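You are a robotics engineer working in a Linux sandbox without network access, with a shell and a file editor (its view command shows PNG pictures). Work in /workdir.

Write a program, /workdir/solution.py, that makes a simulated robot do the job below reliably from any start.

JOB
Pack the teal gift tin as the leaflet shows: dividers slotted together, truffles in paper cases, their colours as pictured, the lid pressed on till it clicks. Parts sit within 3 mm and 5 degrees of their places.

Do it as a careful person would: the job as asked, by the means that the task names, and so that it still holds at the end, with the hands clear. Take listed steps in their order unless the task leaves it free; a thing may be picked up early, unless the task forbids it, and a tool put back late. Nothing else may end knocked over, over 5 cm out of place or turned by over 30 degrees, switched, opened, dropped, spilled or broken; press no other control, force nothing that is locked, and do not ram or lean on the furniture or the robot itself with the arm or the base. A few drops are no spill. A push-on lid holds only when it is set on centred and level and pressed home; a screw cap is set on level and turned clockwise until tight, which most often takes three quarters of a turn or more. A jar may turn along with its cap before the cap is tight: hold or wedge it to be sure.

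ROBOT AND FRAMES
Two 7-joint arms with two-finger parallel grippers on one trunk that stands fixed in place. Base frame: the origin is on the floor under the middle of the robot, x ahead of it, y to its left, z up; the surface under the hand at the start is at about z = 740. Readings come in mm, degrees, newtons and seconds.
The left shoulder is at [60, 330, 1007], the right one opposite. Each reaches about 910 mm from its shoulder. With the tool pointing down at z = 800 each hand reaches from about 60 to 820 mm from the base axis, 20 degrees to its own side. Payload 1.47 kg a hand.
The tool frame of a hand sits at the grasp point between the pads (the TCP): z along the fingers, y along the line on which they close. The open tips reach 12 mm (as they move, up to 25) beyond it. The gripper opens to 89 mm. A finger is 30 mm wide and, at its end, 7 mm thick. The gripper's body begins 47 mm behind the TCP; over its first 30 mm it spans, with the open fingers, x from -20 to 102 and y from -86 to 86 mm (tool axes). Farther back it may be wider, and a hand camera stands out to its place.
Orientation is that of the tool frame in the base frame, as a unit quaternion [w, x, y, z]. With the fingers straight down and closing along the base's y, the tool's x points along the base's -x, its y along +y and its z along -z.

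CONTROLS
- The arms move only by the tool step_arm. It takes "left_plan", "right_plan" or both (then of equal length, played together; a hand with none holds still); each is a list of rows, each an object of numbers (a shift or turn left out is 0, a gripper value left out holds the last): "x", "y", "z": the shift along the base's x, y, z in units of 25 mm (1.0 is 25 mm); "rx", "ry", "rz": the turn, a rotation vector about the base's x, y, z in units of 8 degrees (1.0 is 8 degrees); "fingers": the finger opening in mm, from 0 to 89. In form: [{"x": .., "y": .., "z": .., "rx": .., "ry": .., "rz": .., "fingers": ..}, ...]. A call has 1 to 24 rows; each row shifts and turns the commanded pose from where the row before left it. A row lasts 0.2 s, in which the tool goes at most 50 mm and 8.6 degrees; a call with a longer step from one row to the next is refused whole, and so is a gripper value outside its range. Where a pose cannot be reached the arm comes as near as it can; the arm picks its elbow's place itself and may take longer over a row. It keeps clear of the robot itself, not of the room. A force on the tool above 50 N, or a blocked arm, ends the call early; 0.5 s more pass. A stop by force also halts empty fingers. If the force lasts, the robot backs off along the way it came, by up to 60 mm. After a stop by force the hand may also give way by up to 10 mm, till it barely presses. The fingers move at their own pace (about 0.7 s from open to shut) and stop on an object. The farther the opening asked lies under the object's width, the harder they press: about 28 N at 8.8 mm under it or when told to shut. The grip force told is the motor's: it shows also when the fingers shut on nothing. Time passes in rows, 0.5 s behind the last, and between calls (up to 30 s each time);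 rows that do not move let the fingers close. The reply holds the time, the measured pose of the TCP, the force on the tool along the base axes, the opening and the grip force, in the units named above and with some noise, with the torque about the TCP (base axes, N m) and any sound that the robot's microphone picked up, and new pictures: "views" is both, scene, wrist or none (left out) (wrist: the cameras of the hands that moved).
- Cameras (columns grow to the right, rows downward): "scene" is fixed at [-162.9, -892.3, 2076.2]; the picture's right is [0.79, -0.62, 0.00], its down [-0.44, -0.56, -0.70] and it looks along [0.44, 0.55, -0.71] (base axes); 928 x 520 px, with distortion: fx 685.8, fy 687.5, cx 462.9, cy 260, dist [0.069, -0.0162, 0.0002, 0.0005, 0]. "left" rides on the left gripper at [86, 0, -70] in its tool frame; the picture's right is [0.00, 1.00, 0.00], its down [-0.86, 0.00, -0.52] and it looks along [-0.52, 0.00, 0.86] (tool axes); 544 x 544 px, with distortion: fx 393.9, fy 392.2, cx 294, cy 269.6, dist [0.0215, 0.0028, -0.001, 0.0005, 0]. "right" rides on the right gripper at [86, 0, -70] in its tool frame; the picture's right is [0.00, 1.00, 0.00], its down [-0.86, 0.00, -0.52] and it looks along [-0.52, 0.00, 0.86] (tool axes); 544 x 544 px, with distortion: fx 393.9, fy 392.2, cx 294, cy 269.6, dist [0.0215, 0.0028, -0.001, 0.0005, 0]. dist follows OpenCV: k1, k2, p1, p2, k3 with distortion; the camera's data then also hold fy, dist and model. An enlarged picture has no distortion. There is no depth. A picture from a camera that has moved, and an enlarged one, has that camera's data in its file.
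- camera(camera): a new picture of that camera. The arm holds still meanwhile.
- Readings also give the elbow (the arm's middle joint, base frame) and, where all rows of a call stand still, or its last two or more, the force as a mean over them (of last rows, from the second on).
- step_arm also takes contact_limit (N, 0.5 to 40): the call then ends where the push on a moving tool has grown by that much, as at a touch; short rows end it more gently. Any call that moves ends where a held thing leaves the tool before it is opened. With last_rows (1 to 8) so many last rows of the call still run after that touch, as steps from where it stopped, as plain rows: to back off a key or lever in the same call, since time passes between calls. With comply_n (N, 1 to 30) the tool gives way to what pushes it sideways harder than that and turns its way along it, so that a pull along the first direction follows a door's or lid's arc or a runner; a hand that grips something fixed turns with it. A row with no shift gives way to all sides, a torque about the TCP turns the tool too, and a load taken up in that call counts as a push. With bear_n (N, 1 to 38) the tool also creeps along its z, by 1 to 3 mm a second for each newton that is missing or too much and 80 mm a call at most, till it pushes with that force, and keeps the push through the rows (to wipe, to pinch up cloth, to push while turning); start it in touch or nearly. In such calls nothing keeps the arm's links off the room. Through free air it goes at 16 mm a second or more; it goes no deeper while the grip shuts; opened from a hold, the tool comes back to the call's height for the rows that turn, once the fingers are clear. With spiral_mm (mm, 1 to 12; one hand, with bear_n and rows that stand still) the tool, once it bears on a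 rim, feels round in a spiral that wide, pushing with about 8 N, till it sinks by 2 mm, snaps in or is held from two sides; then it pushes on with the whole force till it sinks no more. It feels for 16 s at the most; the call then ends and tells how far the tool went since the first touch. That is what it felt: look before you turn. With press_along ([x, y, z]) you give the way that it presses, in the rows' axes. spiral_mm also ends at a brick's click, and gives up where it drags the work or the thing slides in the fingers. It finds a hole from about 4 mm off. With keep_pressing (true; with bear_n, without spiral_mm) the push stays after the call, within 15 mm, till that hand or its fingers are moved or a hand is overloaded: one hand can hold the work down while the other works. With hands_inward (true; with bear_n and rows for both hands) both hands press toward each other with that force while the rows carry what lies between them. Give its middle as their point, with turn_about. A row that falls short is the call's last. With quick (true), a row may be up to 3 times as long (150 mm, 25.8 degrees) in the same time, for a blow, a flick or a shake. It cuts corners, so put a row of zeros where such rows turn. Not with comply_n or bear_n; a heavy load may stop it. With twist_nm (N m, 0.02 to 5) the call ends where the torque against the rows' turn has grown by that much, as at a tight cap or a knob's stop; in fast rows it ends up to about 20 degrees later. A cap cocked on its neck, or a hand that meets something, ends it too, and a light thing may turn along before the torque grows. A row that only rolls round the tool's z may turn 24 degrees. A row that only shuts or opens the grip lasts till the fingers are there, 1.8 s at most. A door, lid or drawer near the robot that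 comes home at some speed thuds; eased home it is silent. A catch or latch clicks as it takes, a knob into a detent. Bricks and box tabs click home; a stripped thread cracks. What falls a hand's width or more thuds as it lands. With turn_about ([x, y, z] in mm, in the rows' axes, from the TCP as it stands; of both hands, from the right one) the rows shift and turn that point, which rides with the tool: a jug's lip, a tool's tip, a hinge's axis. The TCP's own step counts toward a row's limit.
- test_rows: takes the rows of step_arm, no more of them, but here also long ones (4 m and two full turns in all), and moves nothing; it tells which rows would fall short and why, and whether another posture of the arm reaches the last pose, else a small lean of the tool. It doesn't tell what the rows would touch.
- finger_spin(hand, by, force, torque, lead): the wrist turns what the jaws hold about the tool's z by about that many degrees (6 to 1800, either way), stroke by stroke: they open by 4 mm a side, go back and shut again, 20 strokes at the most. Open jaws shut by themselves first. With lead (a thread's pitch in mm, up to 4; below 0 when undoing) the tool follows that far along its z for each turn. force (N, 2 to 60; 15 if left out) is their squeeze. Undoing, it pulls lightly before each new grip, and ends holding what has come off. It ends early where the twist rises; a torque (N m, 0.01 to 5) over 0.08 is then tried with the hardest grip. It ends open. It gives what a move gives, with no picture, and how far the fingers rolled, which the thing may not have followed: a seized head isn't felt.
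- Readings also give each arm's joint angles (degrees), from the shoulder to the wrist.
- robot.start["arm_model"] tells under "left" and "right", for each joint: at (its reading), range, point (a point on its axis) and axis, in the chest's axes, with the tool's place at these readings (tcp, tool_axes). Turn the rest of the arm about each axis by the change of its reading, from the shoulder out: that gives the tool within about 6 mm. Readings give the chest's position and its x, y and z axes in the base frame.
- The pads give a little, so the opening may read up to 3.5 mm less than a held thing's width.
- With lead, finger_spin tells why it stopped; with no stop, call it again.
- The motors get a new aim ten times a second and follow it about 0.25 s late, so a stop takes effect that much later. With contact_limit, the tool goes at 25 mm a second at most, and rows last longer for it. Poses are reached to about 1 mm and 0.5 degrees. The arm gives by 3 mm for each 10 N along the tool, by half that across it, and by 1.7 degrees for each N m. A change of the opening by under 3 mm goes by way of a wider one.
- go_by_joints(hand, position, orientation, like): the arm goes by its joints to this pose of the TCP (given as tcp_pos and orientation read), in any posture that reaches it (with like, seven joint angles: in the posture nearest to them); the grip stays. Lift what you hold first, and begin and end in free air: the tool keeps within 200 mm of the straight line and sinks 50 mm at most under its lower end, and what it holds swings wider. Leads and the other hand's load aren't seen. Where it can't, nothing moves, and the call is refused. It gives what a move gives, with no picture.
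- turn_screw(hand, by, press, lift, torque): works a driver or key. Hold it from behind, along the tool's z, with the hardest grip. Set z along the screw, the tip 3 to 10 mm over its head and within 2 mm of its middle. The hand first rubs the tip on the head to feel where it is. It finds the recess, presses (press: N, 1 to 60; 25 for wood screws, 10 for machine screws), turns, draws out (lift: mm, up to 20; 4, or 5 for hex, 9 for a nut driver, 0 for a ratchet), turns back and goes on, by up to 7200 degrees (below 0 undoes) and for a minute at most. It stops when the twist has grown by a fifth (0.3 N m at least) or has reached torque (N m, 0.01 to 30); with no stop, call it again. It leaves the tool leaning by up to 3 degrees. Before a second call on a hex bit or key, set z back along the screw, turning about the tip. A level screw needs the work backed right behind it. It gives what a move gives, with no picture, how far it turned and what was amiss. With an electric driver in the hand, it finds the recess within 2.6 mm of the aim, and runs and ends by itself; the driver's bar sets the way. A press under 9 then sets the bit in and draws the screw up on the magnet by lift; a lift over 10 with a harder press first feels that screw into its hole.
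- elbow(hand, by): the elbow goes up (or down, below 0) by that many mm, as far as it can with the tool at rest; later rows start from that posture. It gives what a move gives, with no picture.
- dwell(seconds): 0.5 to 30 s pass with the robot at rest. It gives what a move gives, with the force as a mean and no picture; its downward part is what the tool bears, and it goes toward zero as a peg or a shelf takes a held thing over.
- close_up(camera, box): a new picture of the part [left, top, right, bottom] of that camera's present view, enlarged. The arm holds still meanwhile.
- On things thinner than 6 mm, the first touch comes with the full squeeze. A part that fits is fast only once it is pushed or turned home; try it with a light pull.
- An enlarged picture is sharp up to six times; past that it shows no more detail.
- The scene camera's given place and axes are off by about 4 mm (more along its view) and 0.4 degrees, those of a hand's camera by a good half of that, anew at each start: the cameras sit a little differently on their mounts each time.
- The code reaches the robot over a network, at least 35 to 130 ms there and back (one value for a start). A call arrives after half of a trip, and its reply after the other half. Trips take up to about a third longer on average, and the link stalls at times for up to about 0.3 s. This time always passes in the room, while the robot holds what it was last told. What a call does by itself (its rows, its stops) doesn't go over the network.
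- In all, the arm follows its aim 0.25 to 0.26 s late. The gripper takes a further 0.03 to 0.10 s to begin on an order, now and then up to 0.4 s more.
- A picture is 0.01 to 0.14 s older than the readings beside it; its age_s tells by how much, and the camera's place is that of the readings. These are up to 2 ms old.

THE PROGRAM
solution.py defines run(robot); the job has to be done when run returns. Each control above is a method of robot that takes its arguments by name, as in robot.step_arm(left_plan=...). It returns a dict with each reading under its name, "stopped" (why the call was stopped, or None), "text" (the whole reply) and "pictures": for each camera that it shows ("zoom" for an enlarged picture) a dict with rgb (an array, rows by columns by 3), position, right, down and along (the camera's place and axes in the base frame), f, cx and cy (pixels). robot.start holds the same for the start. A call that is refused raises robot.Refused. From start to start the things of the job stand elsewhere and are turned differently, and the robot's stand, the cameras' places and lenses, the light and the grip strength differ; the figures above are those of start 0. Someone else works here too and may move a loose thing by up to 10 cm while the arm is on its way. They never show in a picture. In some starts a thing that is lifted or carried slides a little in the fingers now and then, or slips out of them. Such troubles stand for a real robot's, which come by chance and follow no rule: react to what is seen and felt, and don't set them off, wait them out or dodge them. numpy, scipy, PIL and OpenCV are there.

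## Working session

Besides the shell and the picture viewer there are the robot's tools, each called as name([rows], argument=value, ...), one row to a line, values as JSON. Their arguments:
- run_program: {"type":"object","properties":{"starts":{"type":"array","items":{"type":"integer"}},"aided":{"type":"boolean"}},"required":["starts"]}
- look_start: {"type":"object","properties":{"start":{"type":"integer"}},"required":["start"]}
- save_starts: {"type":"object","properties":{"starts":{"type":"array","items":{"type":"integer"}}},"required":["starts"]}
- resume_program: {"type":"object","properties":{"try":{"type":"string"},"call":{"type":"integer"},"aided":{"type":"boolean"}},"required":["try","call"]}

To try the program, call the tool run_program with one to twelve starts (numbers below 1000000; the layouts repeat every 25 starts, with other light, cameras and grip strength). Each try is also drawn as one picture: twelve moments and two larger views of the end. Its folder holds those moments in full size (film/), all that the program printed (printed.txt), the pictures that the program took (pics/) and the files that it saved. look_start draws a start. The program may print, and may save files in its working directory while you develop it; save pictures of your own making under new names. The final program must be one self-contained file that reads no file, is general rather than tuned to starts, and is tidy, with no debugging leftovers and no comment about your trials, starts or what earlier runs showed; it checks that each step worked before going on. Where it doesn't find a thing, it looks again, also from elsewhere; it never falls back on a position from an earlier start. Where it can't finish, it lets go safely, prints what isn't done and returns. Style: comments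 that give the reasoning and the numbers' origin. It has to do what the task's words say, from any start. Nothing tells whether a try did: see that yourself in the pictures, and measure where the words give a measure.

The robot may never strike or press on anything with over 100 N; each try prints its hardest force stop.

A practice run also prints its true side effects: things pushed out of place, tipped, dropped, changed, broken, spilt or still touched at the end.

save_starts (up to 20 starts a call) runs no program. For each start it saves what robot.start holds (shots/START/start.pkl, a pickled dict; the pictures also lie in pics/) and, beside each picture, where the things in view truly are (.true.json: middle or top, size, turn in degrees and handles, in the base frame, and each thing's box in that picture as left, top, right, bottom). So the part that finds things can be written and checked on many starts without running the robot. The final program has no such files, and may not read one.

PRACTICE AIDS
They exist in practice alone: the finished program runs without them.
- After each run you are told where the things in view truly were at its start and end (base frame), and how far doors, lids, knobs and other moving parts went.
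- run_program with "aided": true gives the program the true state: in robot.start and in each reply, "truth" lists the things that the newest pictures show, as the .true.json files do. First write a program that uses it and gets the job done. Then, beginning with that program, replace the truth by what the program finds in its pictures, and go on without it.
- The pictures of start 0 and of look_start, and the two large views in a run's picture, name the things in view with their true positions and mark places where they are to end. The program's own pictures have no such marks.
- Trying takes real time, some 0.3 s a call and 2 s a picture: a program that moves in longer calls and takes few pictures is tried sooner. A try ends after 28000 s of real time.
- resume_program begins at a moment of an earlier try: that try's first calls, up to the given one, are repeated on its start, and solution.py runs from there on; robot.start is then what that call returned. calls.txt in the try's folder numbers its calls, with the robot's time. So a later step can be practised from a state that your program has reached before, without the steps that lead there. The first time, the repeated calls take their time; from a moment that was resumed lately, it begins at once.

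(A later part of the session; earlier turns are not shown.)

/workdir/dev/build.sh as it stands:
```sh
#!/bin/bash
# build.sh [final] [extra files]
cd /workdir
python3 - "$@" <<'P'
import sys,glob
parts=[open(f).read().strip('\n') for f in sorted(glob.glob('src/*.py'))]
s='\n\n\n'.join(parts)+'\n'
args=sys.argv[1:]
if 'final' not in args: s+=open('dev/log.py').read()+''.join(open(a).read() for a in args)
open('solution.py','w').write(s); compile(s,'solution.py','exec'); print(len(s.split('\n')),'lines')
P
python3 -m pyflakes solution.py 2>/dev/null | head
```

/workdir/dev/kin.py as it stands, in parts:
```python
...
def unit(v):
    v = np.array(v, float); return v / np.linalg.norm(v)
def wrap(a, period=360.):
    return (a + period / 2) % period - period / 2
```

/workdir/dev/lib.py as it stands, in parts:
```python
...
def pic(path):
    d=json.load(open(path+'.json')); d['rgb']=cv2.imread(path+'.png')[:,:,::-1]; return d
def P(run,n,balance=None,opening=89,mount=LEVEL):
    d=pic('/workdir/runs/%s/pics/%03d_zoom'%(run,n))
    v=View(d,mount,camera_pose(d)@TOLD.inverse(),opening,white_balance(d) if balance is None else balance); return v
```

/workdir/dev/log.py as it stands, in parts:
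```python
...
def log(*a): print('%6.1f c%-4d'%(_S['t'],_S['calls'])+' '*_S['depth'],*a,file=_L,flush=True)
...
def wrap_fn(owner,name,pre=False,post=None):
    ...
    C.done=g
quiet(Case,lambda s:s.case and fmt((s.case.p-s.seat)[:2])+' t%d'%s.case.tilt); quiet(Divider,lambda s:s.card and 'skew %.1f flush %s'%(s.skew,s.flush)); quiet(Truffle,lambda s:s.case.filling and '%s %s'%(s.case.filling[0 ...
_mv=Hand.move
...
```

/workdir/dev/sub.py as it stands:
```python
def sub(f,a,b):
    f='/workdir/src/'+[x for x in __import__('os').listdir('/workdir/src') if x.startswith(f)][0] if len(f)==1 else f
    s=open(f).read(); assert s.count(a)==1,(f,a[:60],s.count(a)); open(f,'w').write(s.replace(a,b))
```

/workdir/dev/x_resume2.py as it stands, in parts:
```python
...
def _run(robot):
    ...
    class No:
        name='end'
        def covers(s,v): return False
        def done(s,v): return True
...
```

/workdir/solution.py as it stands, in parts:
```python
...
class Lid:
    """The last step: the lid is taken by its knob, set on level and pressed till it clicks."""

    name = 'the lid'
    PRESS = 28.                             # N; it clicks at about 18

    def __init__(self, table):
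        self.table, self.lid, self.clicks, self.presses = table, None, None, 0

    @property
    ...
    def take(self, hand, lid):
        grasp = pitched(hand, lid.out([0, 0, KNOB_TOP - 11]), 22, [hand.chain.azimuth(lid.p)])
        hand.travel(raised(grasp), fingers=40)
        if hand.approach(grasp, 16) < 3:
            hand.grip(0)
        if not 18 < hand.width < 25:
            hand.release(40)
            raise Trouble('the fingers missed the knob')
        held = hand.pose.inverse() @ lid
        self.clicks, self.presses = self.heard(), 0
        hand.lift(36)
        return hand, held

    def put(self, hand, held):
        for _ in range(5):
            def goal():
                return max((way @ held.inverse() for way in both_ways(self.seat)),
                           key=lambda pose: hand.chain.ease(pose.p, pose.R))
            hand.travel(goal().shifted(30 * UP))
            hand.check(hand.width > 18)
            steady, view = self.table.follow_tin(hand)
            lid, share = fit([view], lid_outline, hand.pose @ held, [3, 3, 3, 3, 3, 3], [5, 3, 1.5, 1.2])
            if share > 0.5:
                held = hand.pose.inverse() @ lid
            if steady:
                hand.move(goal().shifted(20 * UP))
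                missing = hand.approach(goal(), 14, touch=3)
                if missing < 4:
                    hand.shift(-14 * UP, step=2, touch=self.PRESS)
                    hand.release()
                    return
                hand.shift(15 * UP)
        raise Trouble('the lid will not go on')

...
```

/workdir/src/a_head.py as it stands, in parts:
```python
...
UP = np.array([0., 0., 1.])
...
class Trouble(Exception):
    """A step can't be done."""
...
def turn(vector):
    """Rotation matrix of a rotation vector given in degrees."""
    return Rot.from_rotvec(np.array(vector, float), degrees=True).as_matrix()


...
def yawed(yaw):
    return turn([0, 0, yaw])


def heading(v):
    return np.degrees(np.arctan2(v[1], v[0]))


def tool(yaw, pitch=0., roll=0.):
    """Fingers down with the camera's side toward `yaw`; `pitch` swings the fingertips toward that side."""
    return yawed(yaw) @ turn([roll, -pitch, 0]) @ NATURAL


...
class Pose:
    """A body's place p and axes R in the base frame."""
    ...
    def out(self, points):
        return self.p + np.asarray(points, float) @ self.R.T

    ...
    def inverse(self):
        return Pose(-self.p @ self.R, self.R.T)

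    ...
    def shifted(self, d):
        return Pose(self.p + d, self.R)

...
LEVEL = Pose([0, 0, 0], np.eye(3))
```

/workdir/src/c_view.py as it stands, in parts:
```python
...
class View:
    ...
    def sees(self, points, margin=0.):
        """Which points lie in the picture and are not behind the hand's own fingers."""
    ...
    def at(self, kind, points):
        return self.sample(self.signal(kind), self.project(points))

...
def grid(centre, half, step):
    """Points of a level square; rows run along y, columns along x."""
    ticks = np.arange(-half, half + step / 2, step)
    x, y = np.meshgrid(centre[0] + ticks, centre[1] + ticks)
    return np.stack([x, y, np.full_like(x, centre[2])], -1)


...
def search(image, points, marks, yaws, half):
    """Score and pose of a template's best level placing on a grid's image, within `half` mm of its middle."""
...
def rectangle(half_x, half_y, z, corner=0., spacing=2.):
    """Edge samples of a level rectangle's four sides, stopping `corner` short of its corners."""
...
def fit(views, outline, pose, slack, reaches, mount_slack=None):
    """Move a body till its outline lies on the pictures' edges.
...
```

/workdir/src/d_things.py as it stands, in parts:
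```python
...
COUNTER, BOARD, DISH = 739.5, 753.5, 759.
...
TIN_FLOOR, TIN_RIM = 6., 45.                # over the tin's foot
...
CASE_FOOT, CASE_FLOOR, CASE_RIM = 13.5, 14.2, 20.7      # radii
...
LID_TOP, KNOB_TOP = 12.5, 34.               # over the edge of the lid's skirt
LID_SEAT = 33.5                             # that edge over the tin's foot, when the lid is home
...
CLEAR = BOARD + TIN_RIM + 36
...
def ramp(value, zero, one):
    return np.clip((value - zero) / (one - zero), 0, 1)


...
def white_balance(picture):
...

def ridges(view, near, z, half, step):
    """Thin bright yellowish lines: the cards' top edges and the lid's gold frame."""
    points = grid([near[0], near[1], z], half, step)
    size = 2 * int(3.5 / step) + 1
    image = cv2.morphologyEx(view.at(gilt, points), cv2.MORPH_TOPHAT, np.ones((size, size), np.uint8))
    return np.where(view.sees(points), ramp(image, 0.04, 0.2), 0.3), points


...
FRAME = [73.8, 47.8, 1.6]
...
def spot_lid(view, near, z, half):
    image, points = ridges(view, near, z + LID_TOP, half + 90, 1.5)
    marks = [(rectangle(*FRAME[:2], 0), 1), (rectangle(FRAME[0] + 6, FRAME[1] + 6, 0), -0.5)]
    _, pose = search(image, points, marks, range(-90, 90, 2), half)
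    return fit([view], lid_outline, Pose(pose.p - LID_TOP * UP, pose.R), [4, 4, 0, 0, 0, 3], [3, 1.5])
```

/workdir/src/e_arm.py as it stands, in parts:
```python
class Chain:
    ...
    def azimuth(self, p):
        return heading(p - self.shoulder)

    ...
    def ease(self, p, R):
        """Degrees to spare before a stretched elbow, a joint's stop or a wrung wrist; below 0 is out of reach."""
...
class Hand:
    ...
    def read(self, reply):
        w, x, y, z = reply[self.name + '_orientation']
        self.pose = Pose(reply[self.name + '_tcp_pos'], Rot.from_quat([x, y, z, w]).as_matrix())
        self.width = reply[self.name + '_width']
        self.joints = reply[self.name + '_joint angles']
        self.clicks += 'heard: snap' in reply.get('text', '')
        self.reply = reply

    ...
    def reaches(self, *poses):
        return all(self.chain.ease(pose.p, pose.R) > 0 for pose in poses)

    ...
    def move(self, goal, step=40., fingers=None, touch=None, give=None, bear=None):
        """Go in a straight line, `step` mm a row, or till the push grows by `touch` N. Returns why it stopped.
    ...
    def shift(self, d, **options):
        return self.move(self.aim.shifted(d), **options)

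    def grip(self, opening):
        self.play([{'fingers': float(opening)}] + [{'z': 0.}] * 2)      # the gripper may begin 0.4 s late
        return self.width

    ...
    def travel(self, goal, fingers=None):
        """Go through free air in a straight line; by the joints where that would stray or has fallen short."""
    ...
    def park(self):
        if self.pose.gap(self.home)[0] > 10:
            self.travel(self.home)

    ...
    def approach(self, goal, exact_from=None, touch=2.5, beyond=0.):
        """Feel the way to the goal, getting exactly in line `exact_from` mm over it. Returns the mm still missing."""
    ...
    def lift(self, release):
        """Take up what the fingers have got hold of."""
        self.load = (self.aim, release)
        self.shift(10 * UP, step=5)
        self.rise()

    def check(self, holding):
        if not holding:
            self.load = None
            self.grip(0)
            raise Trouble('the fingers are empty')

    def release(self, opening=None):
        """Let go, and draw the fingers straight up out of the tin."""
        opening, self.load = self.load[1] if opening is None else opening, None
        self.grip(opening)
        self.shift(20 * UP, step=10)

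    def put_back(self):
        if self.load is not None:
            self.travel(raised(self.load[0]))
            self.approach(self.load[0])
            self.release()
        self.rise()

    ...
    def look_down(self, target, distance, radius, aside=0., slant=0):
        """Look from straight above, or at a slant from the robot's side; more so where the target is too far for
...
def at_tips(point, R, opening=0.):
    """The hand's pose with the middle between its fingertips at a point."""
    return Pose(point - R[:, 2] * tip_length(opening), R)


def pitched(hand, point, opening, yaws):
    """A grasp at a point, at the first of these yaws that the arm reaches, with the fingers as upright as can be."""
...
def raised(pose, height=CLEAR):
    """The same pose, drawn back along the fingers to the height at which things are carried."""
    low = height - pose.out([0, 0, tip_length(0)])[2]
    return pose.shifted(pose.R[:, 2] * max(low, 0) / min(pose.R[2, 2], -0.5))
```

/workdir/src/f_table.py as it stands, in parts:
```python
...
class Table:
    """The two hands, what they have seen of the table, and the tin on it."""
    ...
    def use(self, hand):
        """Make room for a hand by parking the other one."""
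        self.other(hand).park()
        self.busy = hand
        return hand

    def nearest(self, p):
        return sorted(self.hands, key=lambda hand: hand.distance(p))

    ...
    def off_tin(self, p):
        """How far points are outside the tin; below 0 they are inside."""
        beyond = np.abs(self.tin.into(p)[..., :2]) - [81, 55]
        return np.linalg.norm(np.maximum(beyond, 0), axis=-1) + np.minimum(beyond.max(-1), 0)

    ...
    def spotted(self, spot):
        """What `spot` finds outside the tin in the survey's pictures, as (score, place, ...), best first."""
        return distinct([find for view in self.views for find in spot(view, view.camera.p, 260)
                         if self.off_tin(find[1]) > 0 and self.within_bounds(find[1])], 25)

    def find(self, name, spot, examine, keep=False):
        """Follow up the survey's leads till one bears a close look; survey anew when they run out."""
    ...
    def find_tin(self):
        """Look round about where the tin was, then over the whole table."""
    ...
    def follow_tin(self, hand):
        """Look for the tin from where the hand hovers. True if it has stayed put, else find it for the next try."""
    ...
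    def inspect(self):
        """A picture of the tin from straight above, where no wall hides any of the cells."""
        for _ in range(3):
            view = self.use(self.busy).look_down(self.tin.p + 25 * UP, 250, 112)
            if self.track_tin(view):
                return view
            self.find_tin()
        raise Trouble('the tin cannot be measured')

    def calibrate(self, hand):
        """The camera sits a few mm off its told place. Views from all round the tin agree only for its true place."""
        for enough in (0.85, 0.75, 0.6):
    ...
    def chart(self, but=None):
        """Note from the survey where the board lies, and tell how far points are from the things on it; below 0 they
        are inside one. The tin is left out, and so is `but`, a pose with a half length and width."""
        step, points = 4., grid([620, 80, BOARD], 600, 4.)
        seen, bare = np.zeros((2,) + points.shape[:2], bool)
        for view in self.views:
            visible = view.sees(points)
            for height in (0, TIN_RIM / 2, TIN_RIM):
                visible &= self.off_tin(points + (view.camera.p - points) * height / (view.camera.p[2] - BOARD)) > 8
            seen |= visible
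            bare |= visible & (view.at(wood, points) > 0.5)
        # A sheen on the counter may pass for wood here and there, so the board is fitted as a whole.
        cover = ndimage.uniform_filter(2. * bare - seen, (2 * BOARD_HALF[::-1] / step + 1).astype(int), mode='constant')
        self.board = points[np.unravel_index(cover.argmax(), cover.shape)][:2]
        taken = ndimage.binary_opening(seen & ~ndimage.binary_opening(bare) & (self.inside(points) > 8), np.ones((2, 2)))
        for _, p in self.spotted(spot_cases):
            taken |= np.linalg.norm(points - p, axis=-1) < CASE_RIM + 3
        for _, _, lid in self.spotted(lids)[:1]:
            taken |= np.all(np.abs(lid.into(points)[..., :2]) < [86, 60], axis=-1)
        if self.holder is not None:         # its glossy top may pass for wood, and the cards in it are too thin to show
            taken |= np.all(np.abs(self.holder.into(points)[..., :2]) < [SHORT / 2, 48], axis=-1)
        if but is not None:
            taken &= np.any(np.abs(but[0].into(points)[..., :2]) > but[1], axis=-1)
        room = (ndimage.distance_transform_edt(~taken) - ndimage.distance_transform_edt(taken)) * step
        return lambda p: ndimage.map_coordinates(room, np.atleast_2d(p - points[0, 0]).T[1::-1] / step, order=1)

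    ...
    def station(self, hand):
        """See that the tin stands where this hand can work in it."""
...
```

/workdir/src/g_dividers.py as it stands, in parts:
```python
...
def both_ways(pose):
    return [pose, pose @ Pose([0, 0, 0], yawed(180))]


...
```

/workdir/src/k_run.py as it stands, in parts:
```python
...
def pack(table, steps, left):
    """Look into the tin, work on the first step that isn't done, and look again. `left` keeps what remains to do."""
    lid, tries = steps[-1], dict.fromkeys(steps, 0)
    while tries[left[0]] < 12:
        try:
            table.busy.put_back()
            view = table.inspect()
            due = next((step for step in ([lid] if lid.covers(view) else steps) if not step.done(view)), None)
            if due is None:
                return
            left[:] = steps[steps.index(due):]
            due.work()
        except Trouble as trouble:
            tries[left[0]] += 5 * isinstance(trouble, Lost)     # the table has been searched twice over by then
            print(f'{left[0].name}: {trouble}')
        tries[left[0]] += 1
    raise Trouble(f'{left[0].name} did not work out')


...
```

```bash
cd /workdir; grep -n "ridges(" src/*.py; cat > /tmp/e.py <<'E'
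exec(open('/workdir/dev/sub.py').read())
sub('d','''def ridges(view, near, z, half, step):
    """Thin bright yellowish lines: the cards' top edges and the lid's gold frame."""
    points = grid([near[0], near[1], z], half, step)
    size = 2 * int(3.5 / step) + 1
    image = cv2.morphologyEx(view.at(gilt, points), cv2.MORPH_TOPHAT, np.ones((size, size), np.uint8))
    return np.where(view.sees(points), ramp(image, 0.04, 0.2), 0.3), points
''','''def ridges(view, near, z, half, step, frame=LEVEL):
    """Thin bright yellowish lines, the cards' top edges and the lid's gold frame, on a grid that is level in `frame`."""
    points = grid([near[0], near[1], z], half, step)
    size = 2 * int(3.5 / step) + 1
    image = cv2.morphologyEx(view.at(gilt, frame.out(points)), cv2.MORPH_TOPHAT, np.ones((size, size), np.uint8))
    return np.where(view.sees(frame.out(points)), ramp(image, 0.04, 0.2), 0.3), points
''')
sub('d','''    return fit([view], lid_outline, Pose(pose.p - LID_TOP * UP, pose.R), [4, 4, 0, 0, 0, 3], [3, 1.5])
''','''    return fit([view], lid_outline, Pose(pose.p - LID_TOP * UP, pose.R), [4, 4, 0, 0, 0, 3], [3, 1.5])


def fit_lid(view, pose):
    """The lid's pose, whichever way it leans, and the share of its whole frame that shows there."""
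    pose, share = fit([view], lid_outline, pose, [6, 6, 12, 12, 12, 5], [7, 5, 3, 1.5, 1.5])
    return pose, share * view.sees(pose.out(rectangle(*FRAME[:2], LID_TOP)[:, :3])).mean()


def spot_fallen_lid(view, near, half):
    """A lid that has dropped may rest on the tin's rim or lean on something: try planes of many heights and slopes."""
    marks = [(rectangle(*FRAME[:2], 0), 1), (rectangle(FRAME[0] + 10, FRAME[1] + 10, 0), -0.5)]
    finds = []
    for height, slope in ((-14, 0), (0, 0), (20, 0), (TIN_RIM, 0), (10, 10), (40, 10), (25, 22), (35, 40)):
        for way in range(0, 360, 45 if slope else 360):
            plane = Pose([near[0], near[1], BOARD + height], turn(slope * yawed(way)[:, 0]))
            image, points = ridges(view, [0, 0], LID_TOP, half + 90, 2., plane)
            score, pose = search(ndimage.gaussian_filter(image, 1), points, marks, range(-90, 90, 4), half)
            finds.append((score, plane @ pose.shifted(-LID_TOP * UP)))
    finds.sort(key=lambda find: -find[0])
    return max((fit_lid(view, pose) for _, pose in finds[:8]), key=lambda fitted: fitted[1])
''')
sub('f','''        for _, p in self.spotted(spot_cases):
            taken |= np.linalg.norm(points - p, axis=-1) < CASE_RIM + 3
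''','''        for score, p in self.spotted(spot_cases):
            if score > 0.6:                 # the tin's shadow scores up to 0.5
                taken |= np.linalg.norm(points - p, axis=-1) < CASE_RIM + 3
''')
sub('f','''                return
            self.find_tin()
        raise Trouble(f'the {hand.name} camera cannot be calibrated')
''','''                return
            self.find_tin()
            self.station(hand)
        print(f'The {hand.name} camera cannot be calibrated, and is used as told.')
''')
E
python3 /tmp/e.py; cat > src/j_lid.py <<'E'
class Lid:
    """The last step: the lid is taken by its knob, set on level and pressed till it clicks."""

    name = 'the lid'
    PRESS = 28.                             # N; it clicks at about 18

    def __init__(self, table):
        self.table, self.taken, self.seated, self.clicks, self.presses = table, None, False, 0, 0

    @property
    def seat(self):
        return self.table.tin @ Pose(LID_SEAT * UP, np.eye(3))

    def heard(self):
        return sum(hand.clicks for hand in self.table.hands)

    def done(self, view):
        lid, share = spot_lid(view, self.seat.p, self.seat.p[2], 20)
        self.seated = (self.taken is not None and share > 0.5 and np.linalg.norm(lid.p - self.seat.p) < 2.5
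                       and abs(wrap(lid.yaw - self.seat.yaw, 180)) < 2)
        return self.seated and self.heard() > self.clicks

    def work(self):
        if self.seated and self.presses < 2:
            self.press(self.table.station(self.table.busy))
        else:
            self.put(*self.take(*(self.retrace() or self.table.find('lid', lids, self.examine, keep=True))))

    def retrace(self):
        """Once it has been taken up, the lid lies on the way from there to the tin."""
        for share in (0.5, 0, 1) if self.taken is not None else ():
            p = self.seat.p + share * (self.taken.p - self.seat.p)
            lid, seen = spot_fallen_lid(self.table.use(self.table.busy).look_down(p, 380, 250), p, 130)
            found = seen > 0.3 and self.examine(lid.p)
            if found:
                return found

    def examine(self, p):
        hand = self.table.station(self.table.busy if self.table.off_tin(p) < 95 and self.taken else self.table.nearest(p)[0])
        view = hand.look_down(p, 250, 135)
        lid, share = spot_lid(view, p, BOARD, 30)
        if share < 0.8:
            lid, share = max((lid, share), spot_fallen_lid(view, p, 30), key=lambda find: find[1])
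        if share > 0.5:
            return hand, lid

    def take(self, hand, lid):
        """The fingers lean with the lid as far as the arm allows, and close across its slope."""
        knob, slope = lid.out([0, 0, KNOB_TOP - 11]), heading(lid.R[:, 2])
        grasp = pitched(hand, knob, 22, [hand.chain.azimuth(knob)])
        if lid.tilt > 4:
            leans = [at_tips(knob, tool(slope + 180 * uphill, (2 * uphill - 1) * share * min(lid.tilt, 20 + 20 * uphill)), 22)
                     for share in (1, 0.6, 0.2) for uphill in (True, False)]
            grasp = next((lean for lean in leans if hand.reaches(lean, raised(lean, CLEAR + 30))), grasp)
        top = lid.out(rectangle(83, 57, LID_TOP)[:, :3])[:, 2].max()
        hand.travel(raised(grasp, max(CLEAR, top + 35)), fingers=40)
        hand.move(raised(grasp, knob[2] + 16), step=5, touch=2.5)
        if hand.approach(grasp) < 3:
            hand.grip(0)
        if not 18 < hand.width < 25:
            hand.release(40)
            raise Trouble('the fingers missed the knob')
        held = hand.pose.inverse() @ lid
        self.taken, self.clicks, self.presses = lid, self.heard(), 0
        hand.lift(36)
        if lid.tilt > 4:                    # its low edge hangs as far under its middle as its high edge is over it
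            hand.shift((top - lid.p[2]) * UP, step=20)
        return hand, held

    def put(self, hand, held):
        for _ in range(5):
            def goal():
                return max((way @ held.inverse() for way in both_ways(self.seat)),
                           key=lambda pose: hand.chain.ease(pose.p, pose.R))
            hand.travel(goal().shifted(30 * UP))
            hand.check(hand.width > 18)
            steady, view = self.table.follow_tin(hand)
            lid, share = fit([view], lid_outline, hand.pose @ held, [3, 3, 3, 3, 3, 3], [5, 3, 1.5, 1.2])
            if share > 0.5:
                held = hand.pose.inverse() @ lid
            if steady:
                hand.move(goal().shifted(20 * UP))
                missing = hand.approach(goal(), 14, touch=3)
                if missing < 4:
                    hand.shift(-14 * UP, step=2, touch=self.PRESS)
                    hand.release()
                    return
                hand.shift(15 * UP)
        raise Trouble('the lid will not go on')

    def press(self, hand):
        self.presses += 1
        knob = at_tips(self.seat.out([0, 0, KNOB_TOP]), tool(hand.chain.azimuth(self.seat.p)))
        hand.travel(raised(knob), fingers=0)
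        if self.table.follow_tin(hand)[0]:
            hand.move(knob.shifted(-14 * UP), step=2, touch=self.PRESS + 4 * self.presses)
            hand.shift(15 * UP)
E
grep -h "= spot_lid" runs/04[0-5]*/log.txt runs/05[0-7]*/log.txt | awk '{print $5,$6,$7,$8,$9}' | grep -v "787\.0" | awk '{print $NF}' | sort | uniq -c | tr '\n' ' '; sed -n '/^class Chain/,/^class Hand/p' src/e_arm.py | tail -32
```

```text
src/d_things.py:108:def ridges(view, near, z, half, step):
src/d_things.py:157:    image, points = ridges(view, near, near[2] + CARD_HEIGHT / 2, half + length / 2 + 12, 0.8)
src/d_things.py:334:    image, points = ridges(view, near, z + LID_TOP, half + 90, 1.5)
      1 0.27)       1 0.28)       1 0.32)       1 0.35)       2 0.96)       7 0.98)       6 0.99)      12 1.00) 
    def azimuth(self, p):
        return heading(p - self.shoulder)

    def solve(self, p, R):
        """Joint angles for a pose with the elbow straight up (joint 3 at zero), or None."""
        q = np.array([self.azimuth(p - 250 * R[:, 2]) * self.axes[0][2], 20, 0, 95, 0, 65, 0.])
        _, R0, _, axes = self.forward(q)
        q[6] = np.degrees(np.arctan2(np.cross(R0[:, 0], R[:, 0]) @ axes[6], R0[:, 0] @ R[:, 0]))
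        free = [0, 1, 3, 4, 5, 6]
        for _ in range(25):
            p1, R1, points, axes = self.forward(q)
            error = np.r_[p - p1, 200 * np.radians(turn_of(R @ R1.T))]
            if np.linalg.norm(error) < 0.5:
                q[6] = wrap(q[6])
                return q
            J = np.vstack([np.cross(axes, p1 - points).T, 200 * axes.T])[:, free]
            step = np.degrees(np.linalg.solve(J.T @ J + 50 * np.eye(6), J.T @ error))
            q[free] += step * min(1, 20 / np.abs(step).max())
            q[3] = max(q[3], 26)            # the elbow is straight at 23 degrees
        return None

    def ease(self, p, R):
        """Degrees to spare before a stretched elbow, a joint's stop or a wrung wrist; below 0 is out of reach."""
        q = self.solve(p, R)
        if q is None:
            return -90.
        stops = np.minimum(q - self.limits[:, 0], self.limits[:, 1] - q)
        return min(q[3] - 31, stops.min() - 8, 80 - abs(q[4]))


class Hand:
```

```bash
cd /workdir; cat > /tmp/e.py <<'E'
exec(open('/workdir/dev/sub.py').read())
sub('j','''        hand.move(raised(grasp, knob[2] + 16), step=5, touch=2.5)
        if hand.approach(grasp) < 3:''','''        if hand.approach(grasp, 16) < 3:''')
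sub('k','''([lid] if lid.covers(view) else steps)''','''([lid] if lid.taken else steps)''')
sub('k','''    """Look into the tin, work on the first step that isn't done, and look again. `left` keeps what remains to do."""''',
'''    """Look into the tin, work on the first step that isn't done, and look again. `left` keeps what remains to do.

    Once the lid has been taken up it may hide the cells, so they are judged for the last time just before that.
    """''')
E
python3 /tmp/e.py; cat > dev/x_lid.py <<'E'

# forced drops of the lid
wrap_fn(None,'spot_fallen_lid',False,lambda v,p,h:str([(t['name'],t['centre'],t['yaw'],t['tilt']) for t in _S['truth'] if 'lid' in t['name']]))
_put=Lid.put
def put(s,hand,held):
    if not s.drops: return _put(s,hand,held)
    d=s.drops.pop(0); rng=s.rng
    if not hasattr(s,'src'): s.src=s.taken
    way=unit((s.src.p-s.seat.p)*[1,1,0]); way=yawed(rng.uniform(-25,25))@way
    goal=max((Pose(w.p+d*way+25*UP,yawed(y)@w.R)@held.inverse() for y in [rng.uniform(-20,20)] for w in both_ways(s.seat)),key=lambda pose: hand.chain.ease(pose.p,pose.R))
    hand.travel(goal); hand.check(hand.width>18); log('## DROP',d); hand.grip(34); hand.check(False)
Lid.put=put
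def _run(robot):
    table=Table(robot); table.find_tin(); table.chart(); table.station(table.left)
    for h in table.hands[::-1]: table.calibrate(h)
    lid=Lid(table); lid.rng=np.random.default_rng(int(table.tin.p[0]*10)); lid.drops=[d+lid.rng.uniform(-6,6) for d in lid.rng.permutation([8,35,55,68,82,100])]
    try: pack(table,[lid],[lid]); print('ok')
    except Trouble as t: print('Stopped',t)
    for h in table.hands: h.put_back(); h.park()
E
sed -i "s/quiet(Lid,lambda s:s.lid and fmt(s.lid))/quiet(Lid,lambda s:s.seated)/" dev/log.py; sed -i "s/        def covers(s,v): return False/        taken=None/" dev/x_*.py
cat > /tmp/s.py <<'E'
exec(open('/workdir/dev/lib.py').read())
run='058_start119'
B=white_balance(pic('/workdir/runs/%s/pics/015_zoom'%run))
for n,near,half in ((694,[540,110],130),(694,[560,110],30),(676,[670,80],30)):
    v=P(run,n,B); t=time.time(); p,s=spot_fallen_lid(v,near,half); print(p.p,p.yaw,p.tilt,s,time.time()-t)
run='058_start112'
BR=white_balance(pic('/workdir/runs/%s/pics/006_zoom'%run)); BL=white_balance(pic('/workdir/runs/%s/pics/015_zoom'%run))
E
python3 /tmp/s.py; dev/build.sh dev/x_lid.py
```

```text
[572.46  99.88 793.29] -87.33555387252521 10.007328532691595 0.9541666666666667 10.599907398223877
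[572.46  99.88 793.29] -87.33556506250048 10.00761945283914 0.9541666666666667 8.007962465286255
[699.25  85.35 750.44] -73.56594283500941 0.32744985022321005 0.9910714285714286 6.183995485305786
2090 lines
```

run_program(starts=[19,12,3,7,14,22], aided=true)

```text
start 19: the program ran to its end; ended at 420 s after 222 calls; force stops 0; side effects: none; picture: runs/059_start19/film.png
truly, at the start (base frame, mm): gift tin middle [539.0, 110.0, 776.0], turned -90.0 degrees; long divider middle [745.0, 325.0, 771.0], turned -90.0 degrees; short divider middle [673.0, 325.0, 771.0], turned -90.0 degrees; short divider middle [709.0, 325.0, 771.0], turned -90.0 degrees; paper case middle [594.0, 333.0, 763.0], turned -15.0 degrees; dark truffle middle [664.0, -67.0, 774.0], turned -90.0 degrees; paper case middle [436.0, 365.0, 763.0], turned -57.0 degrees; coconut truffle middle [604.0, -67.0, 774.0], turned -40.0 degrees; paper case middle [532.0, 478.0, 763.0], turned -136.0 degrees; pistachio truffle middle [664.0, -183.0, 774.0], turned 10.0 degrees; paper case middle [792.0, 354.0, 763.0], turned -89.0 degrees; pistachio truffle middle [604.0, -125.0, 774.0], turned 60.0 degrees; paper case middle [418.0, 284.0, 757.0], turned -99.0 degrees; coconut truffle middle [604.0, -183.0, 774.0], turned 110.0 degrees; paper case middle [552.0, 397.0, 763.0], turned 20.0 degrees; dark truffle middle [664.0, -125.0, 774.0], turned 160.0 degrees
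truly, at the end (base frame, mm): gift tin middle [540.0, 109.0, 776.0], turned -90.0 degrees; long divider middle [745.0, 325.0, 771.0], turned -90.0 degrees; short divider middle [673.0, 325.0, 771.0], turned -90.0 degrees; short divider middle [709.0, 325.0, 771.0], turned -90.0 degrees; paper case middle [594.0, 333.0, 763.0], turned -15.0 degrees; dark truffle middle [664.0, -67.0, 774.0], turned -90.0 degrees; paper case middle [436.0, 365.0, 763.0], turned -57.0 degrees; coconut truffle middle [604.0, -67.0, 774.0], turned -40.0 degrees; paper case middle [532.0, 478.0, 763.0], turned -136.0 degrees; pistachio truffle middle [664.0, -183.0, 774.0], turned 10.0 degrees; paper case middle [792.0, 354.0, 763.0], turned -89.0 degrees; pistachio truffle middle [604.0, -125.0, 774.0], turned 60.0 degrees; paper case middle [418.0, 284.0, 757.0], turned -99.0 degrees; coconut truffle middle [604.0, -183.0, 774.0], turned 110.0 degrees; paper case middle [552.0, 397.0, 763.0], turned 20.0 degrees; dark truffle middle [664.0, -125.0, 774.0], turned 160.0 degrees
the lid: the fingers are empty
the lid: the fingers are empty
the lid: the fingers are empty
the lid: the fingers are empty
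the lid: the fingers are empty
the lid: the fingers are empty
ok
t=420 calls=222 pics=41

start 12: the program ran to its end; ended at 440 s after 224 calls; force stops 0; side effects: none; picture: runs/059_start12/film.png
truly, at the start (base frame, mm): gift tin middle [480.0, 116.0, 775.0], turned 175.0 degrees; long divider middle [745.0, 275.0, 771.0], turned -90.0 degrees; short divider middle [673.0, 275.0, 771.0], turned -90.0 degrees; short divider middle [709.0, 275.0, 771.0], turned -90.0 degrees; paper case middle [600.0, 373.0, 763.0], turned 174.0 degrees; dark truffle middle [664.0, -117.0, 774.0], turned -90.0 degrees; paper case middle [518.0, -14.0, 763.0], turned -72.0 degrees; coconut truffle middle [604.0, -117.0, 774.0], turned -40.0 degrees; paper case middle [592.0, 220.0, 763.0], turned -145.0 degrees; pistachio truffle middle [664.0, -233.0, 774.0], turned 10.0 degrees; paper case middle [809.0, 356.0, 756.0], turned -131.0 degrees; pistachio truffle middle [604.0, -175.0, 774.0], turned 60.0 degrees; paper case middle [415.0, 323.0, 757.0], turned -101.0 degrees; coconut truffle middle [604.0, -233.0, 774.0], turned 110.0 degrees; paper case middle [454.0, 236.0, 763.0], turned 180.0 degrees; dark truffle middle [664.0, -175.0, 774.0], turned 160.0 degrees
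truly, at the end (base frame, mm): gift tin middle [520.0, 116.0, 776.0], turned 115.0 degrees; long divider middle [745.0, 275.0, 771.0], turned -90.0 degrees; short divider middle [673.0, 275.0, 771.0], turned -90.0 degrees; short divider middle [709.0, 275.0, 771.0], turned -90.0 degrees; paper case middle [600.0, 373.0, 763.0], turned 174.0 degrees; dark truffle middle [664.0, -117.0, 774.0], turned -90.0 degrees; paper case middle [518.0, -14.0, 763.0], turned -72.0 degrees; coconut truffle middle [604.0, -117.0, 774.0], turned -40.0 degrees; paper case middle [592.0, 220.0, 763.0], turned -145.0 degrees; pistachio truffle middle [664.0, -233.0, 774.0], turned 10.0 degrees; paper case middle [809.0, 356.0, 756.0], turned -131.0 degrees; pistachio truffle middle [604.0, -175.0, 774.0], turned 60.0 degrees; paper case middle [415.0, 323.0, 757.0], turned -101.0 degrees; coconut truffle middle [604.0, -233.0, 774.0], turned 110.0 degrees; paper case middle [454.0, 236.0, 763.0], turned 180.0 degrees; dark truffle middle [664.0, -175.0, 774.0], turned 160.0 degrees
the lid: the fingers are empty
the lid: the fingers are empty
the lid: the fingers are empty
the lid: the fingers are empty
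the lid: the fingers are empty
the lid: the fingers are empty
ok
t=440 calls=224 pics=47

start 3: the program ran to its end; ended at 523 s after 271 calls; force stops 0; side effects: none; picture: runs/059_start3/film.png
truly, at the start (base frame, mm): gift tin middle [481.0, -78.0, 776.0], turned -83.0 degrees; long divider middle [745.0, 275.0, 771.0], turned -90.0 degrees; short divider middle [673.0, 275.0, 771.0], turned -90.0 degrees; short divider middle [709.0, 275.0, 771.0], turned -90.0 degrees; paper case middle [538.0, 143.0, 763.0], turned 72.0 degrees; dark truffle middle [664.0, -117.0, 774.0], turned -90.0 degrees; paper case middle [814.0, 326.0, 749.0], turned 90.0 degrees; coconut truffle middle [604.0, -117.0, 774.0], turned -40.0 degrees; paper case middle [581.0, 340.0, 763.0], turned 145.0 degrees; pistachio truffle middle [664.0, -233.0, 774.0], turned 10.0 degrees; paper case middle [679.0, 410.0, 763.0], turned 89.0 degrees; pistachio truffle middle [604.0, -175.0, 774.0], turned 60.0 degrees; paper case middle [563.0, 427.0, 763.0], turned -179.0 degrees; coconut truffle middle [604.0, -233.0, 774.0], turned 110.0 degrees; paper case middle [456.0, 401.0, 763.0], turned -150.0 degrees; dark truffle middle [664.0, -175.0, 774.0], turned 160.0 degrees
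truly, at the end (base frame, mm): gift tin middle [507.0, 9.0, 776.0], turned -103.0 degrees; long divider middle [745.0, 275.0, 771.0], turned -90.0 degrees; short divider middle [673.0, 275.0, 771.0], turned -90.0 degrees; short divider middle [709.0, 275.0, 771.0], turned -90.0 degrees; paper case middle [538.0, 143.0, 763.0], turned 72.0 degrees; dark truffle middle [664.0, -118.0, 774.0], turned -90.0 degrees; paper case middle [814.0, 326.0, 749.0], turned 90.0 degrees; coconut truffle middle [604.0, -118.0, 774.0], turned -40.0 degrees; paper case middle [581.0, 340.0, 763.0], turned 145.0 degrees; pistachio truffle middle [664.0, -234.0, 774.0], turned 10.0 degrees; paper case middle [679.0, 410.0, 763.0], turned 89.0 degrees; pistachio truffle middle [604.0, -176.0, 774.0], turned 60.0 degrees; paper case middle [563.0, 427.0, 763.0], turned -179.0 degrees; coconut truffle middle [604.0, -234.0, 774.0], turned 110.0 degrees; paper case middle [456.0, 401.0, 763.0], turned -150.0 degrees; dark truffle middle [664.0, -176.0, 774.0], turned 160.0 degrees
the lid: the fingers are empty
the lid: the fingers are empty
the lid: the fingers are empty
the lid: the fingers are empty
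the lid: the fingers are empty
the lid: the fingers are empty
ok
t=523 calls=271 pics=51

start 7: the program ran to its end; ended at 436 s after 207 calls; force stops 0; side effects: none; picture: runs/059_start7/film.png
truly, at the start (base frame, mm): gift tin middle [531.0, 186.0, 776.0], turned -2.0 degrees; long divider middle [745.0, 375.0, 771.0], turned -90.0 degrees; short divider middle [673.0, 375.0, 771.0], turned -90.0 degrees; short divider middle [709.0, 375.0, 771.0], turned -90.0 degrees; paper case middle [482.0, 453.0, 763.0], turned 63.0 degrees; dark truffle middle [664.0, -17.0, 774.0], turned -90.0 degrees; paper case middle [419.0, 351.0, 757.0], turned -82.0 degrees; coconut truffle middle [604.0, -17.0, 774.0], turned -40.0 degrees; paper case middle [567.0, 458.0, 763.0], turned -166.0 degrees; pistachio truffle middle [664.0, -133.0, 774.0], turned 10.0 degrees; paper case middle [505.0, 531.0, 763.0], turned 172.0 degrees; pistachio truffle middle [604.0, -75.0, 774.0], turned 60.0 degrees; paper case middle [807.0, 415.0, 756.0], turned -75.0 degrees; coconut truffle middle [604.0, -133.0, 774.0], turned 110.0 degrees; paper case middle [641.0, 487.0, 763.0], turned 112.0 degrees; dark truffle middle [664.0, -75.0, 774.0], turned 160.0 degrees
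truly, at the end (base frame, mm): gift tin middle [531.0, 186.0, 776.0], turned -3.0 degrees; long divider middle [745.0, 375.0, 771.0], turned -90.0 degrees; short divider middle [673.0, 375.0, 771.0], turned -90.0 degrees; short divider middle [709.0, 375.0, 771.0], turned -90.0 degrees; paper case middle [482.0, 453.0, 763.0], turned 63.0 degrees; dark truffle middle [664.0, -17.0, 774.0], turned -90.0 degrees; paper case middle [419.0, 351.0, 757.0], turned -82.0 degrees; coconut truffle middle [604.0, -17.0, 774.0], turned -40.0 degrees; paper case middle [567.0, 458.0, 763.0], turned -166.0 degrees; pistachio truffle middle [664.0, -133.0, 774.0], turned 10.0 degrees; paper case middle [505.0, 531.0, 763.0], turned 172.0 degrees; pistachio truffle middle [604.0, -75.0, 774.0], turned 60.0 degrees; paper case middle [807.0, 415.0, 756.0], turned -75.0 degrees; coconut truffle middle [604.0, -133.0, 774.0], turned 110.0 degrees; paper case middle [641.0, 487.0, 763.0], turned 112.0 degrees; dark truffle middle [664.0, -75.0, 774.0], turned 160.0 degrees
the lid: the fingers are empty
the lid: the fingers are empty
the lid: the fingers are empty
the lid: the fingers are empty
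the lid: the fingers are empty
the lid: the fingers are empty
ok
t=436 calls=207 pics=39

start 14: the program ran to its end; ended at 451 s after 240 calls; force stops 0; side effects: none; picture: runs/059_start14/film.png
truly, at the start (base frame, mm): gift tin middle [589.0, -40.0, 776.0], turned -90.0 degrees; long divider middle [795.0, 175.0, 771.0], turned -90.0 degrees; short divider middle [723.0, 175.0, 771.0], turned -90.0 degrees; short divider middle [759.0, 175.0, 771.0], turned -90.0 degrees; paper case middle [861.0, 263.0, 756.0], turned -133.0 degrees; dark truffle middle [714.0, -217.0, 774.0], turned -90.0 degrees; paper case middle [619.0, 239.0, 763.0], turned -5.0 degrees; coconut truffle middle [654.0, -217.0, 774.0], turned -40.0 degrees; paper case middle [490.0, -18.0, 763.0], turned -95.0 degrees; pistachio truffle middle [714.0, -333.0, 774.0], turned 10.0 degrees; paper case middle [531.0, -181.0, 763.0], turned -44.0 degrees; pistachio truffle middle [654.0, -275.0, 774.0], turned 60.0 degrees; paper case middle [594.0, 314.0, 763.0], turned -19.0 degrees; coconut truffle middle [654.0, -333.0, 774.0], turned 110.0 degrees; paper case middle [491.0, 116.0, 763.0], turned 131.0 degrees; dark truffle middle [714.0, -275.0, 774.0], turned 160.0 degrees
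truly, at the end (base frame, mm): gift tin middle [589.0, 47.0, 776.0], turned -90.0 degrees; long divider middle [795.0, 175.0, 771.0], turned -90.0 degrees; short divider middle [723.0, 175.0, 771.0], turned -90.0 degrees; short divider middle [759.0, 175.0, 771.0], turned -90.0 degrees; paper case middle [861.0, 263.0, 756.0], turned -133.0 degrees; dark truffle middle [714.0, -217.0, 774.0], turned -90.0 degrees; paper case middle [619.0, 239.0, 763.0], turned -5.0 degrees; coconut truffle middle [654.0, -217.0, 774.0], turned -40.0 degrees; paper case middle [490.0, -18.0, 763.0], turned -95.0 degrees; pistachio truffle middle [714.0, -333.0, 774.0], turned 10.0 degrees; paper case middle [531.0, -181.0, 763.0], turned -44.0 degrees; pistachio truffle middle [654.0, -275.0, 774.0], turned 60.0 degrees; paper case middle [594.0, 314.0, 763.0], turned -19.0 degrees; coconut truffle middle [654.0, -333.0, 774.0], turned 110.0 degrees; paper case middle [491.0, 116.0, 763.0], turned 131.0 degrees; dark truffle middle [714.0, -275.0, 774.0], turned 160.0 degrees
the lid: the fingers are empty
the lid: the fingers are empty
the lid: the fingers are empty
the lid: the fingers are empty
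the lid: the fingers are empty
the lid: the fingers are empty
ok
t=450 calls=240 pics=50

start 22: the program ran to its end; ended at 770 s after 383 calls; force stops 0; side effects: none; picture: runs/059_start22/film.png
truly, at the start (base frame, mm): gift tin middle [529.0, 101.0, 776.0], turned 49.0 degrees; long divider middle [795.0, 325.0, 771.0], turned -90.0 degrees; short divider middle [723.0, 325.0, 771.0], turned -90.0 degrees; short divider middle [759.0, 325.0, 771.0], turned -90.0 degrees; paper case middle [754.0, 237.0, 763.0], turned -176.0 degrees; dark truffle middle [714.0, -67.0, 774.0], turned -90.0 degrees; paper case middle [651.0, 272.0, 763.0], turned 11.0 degrees; coconut truffle middle [654.0, -67.0, 774.0], turned -40.0 degrees; paper case middle [563.0, 240.0, 763.0], turned -7.0 degrees; pistachio truffle middle [714.0, -183.0, 774.0], turned 10.0 degrees; paper case middle [646.0, 380.0, 763.0], turned -100.0 degrees; pistachio truffle middle [654.0, -125.0, 774.0], turned 60.0 degrees; paper case middle [488.0, 410.0, 763.0], turned 123.0 degrees; coconut truffle middle [654.0, -183.0, 774.0], turned 110.0 degrees; paper case middle [560.0, 455.0, 763.0], turned 87.0 degrees; dark truffle middle [714.0, -125.0, 774.0], turned 160.0 degrees
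truly, at the end (base frame, mm): gift tin middle [579.0, 51.0, 776.0], turned 49.0 degrees; long divider middle [795.0, 325.0, 771.0], turned -90.0 degrees; short divider middle [723.0, 325.0, 771.0], turned -90.0 degrees; short divider middle [759.0, 325.0, 771.0], turned -90.0 degrees; paper case middle [754.0, 237.0, 763.0], turned -176.0 degrees; dark truffle middle [714.0, -67.0, 774.0], turned -90.0 degrees; paper case middle [651.0, 272.0, 763.0], turned 11.0 degrees; coconut truffle middle [654.0, -67.0, 774.0], turned -40.0 degrees; paper case middle [563.0, 240.0, 763.0], turned -7.0 degrees; pistachio truffle middle [715.0, -184.0, 774.0], turned 13.0 degrees; paper case middle [646.0, 380.0, 763.0], turned -100.0 degrees; pistachio truffle middle [654.0, -125.0, 774.0], turned 60.0 degrees; paper case middle [488.0, 410.0, 763.0], turned 123.0 degrees; coconut truffle middle [654.0, -183.0, 774.0], turned 110.0 degrees; paper case middle [560.0, 455.0, 763.0], turned 87.0 degrees; dark truffle middle [714.0, -125.0, 774.0], turned 160.0 degrees
the lid: the fingers missed the knob
the lid: the fingers are empty
the lid: the fingers are empty
the lid: the fingers are empty
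the lid: the fingers are empty
the lid: the fingers are empty
the lid: the fingers missed the knob
the lid: the fingers missed the knob
the lid: the fingers missed the knob
the lid: the fingers missed the knob
the lid: the fingers missed the knob
the lid: the fingers missed the knob
Stopped the lid did not work out
t=770 calls=383 pics=75
```

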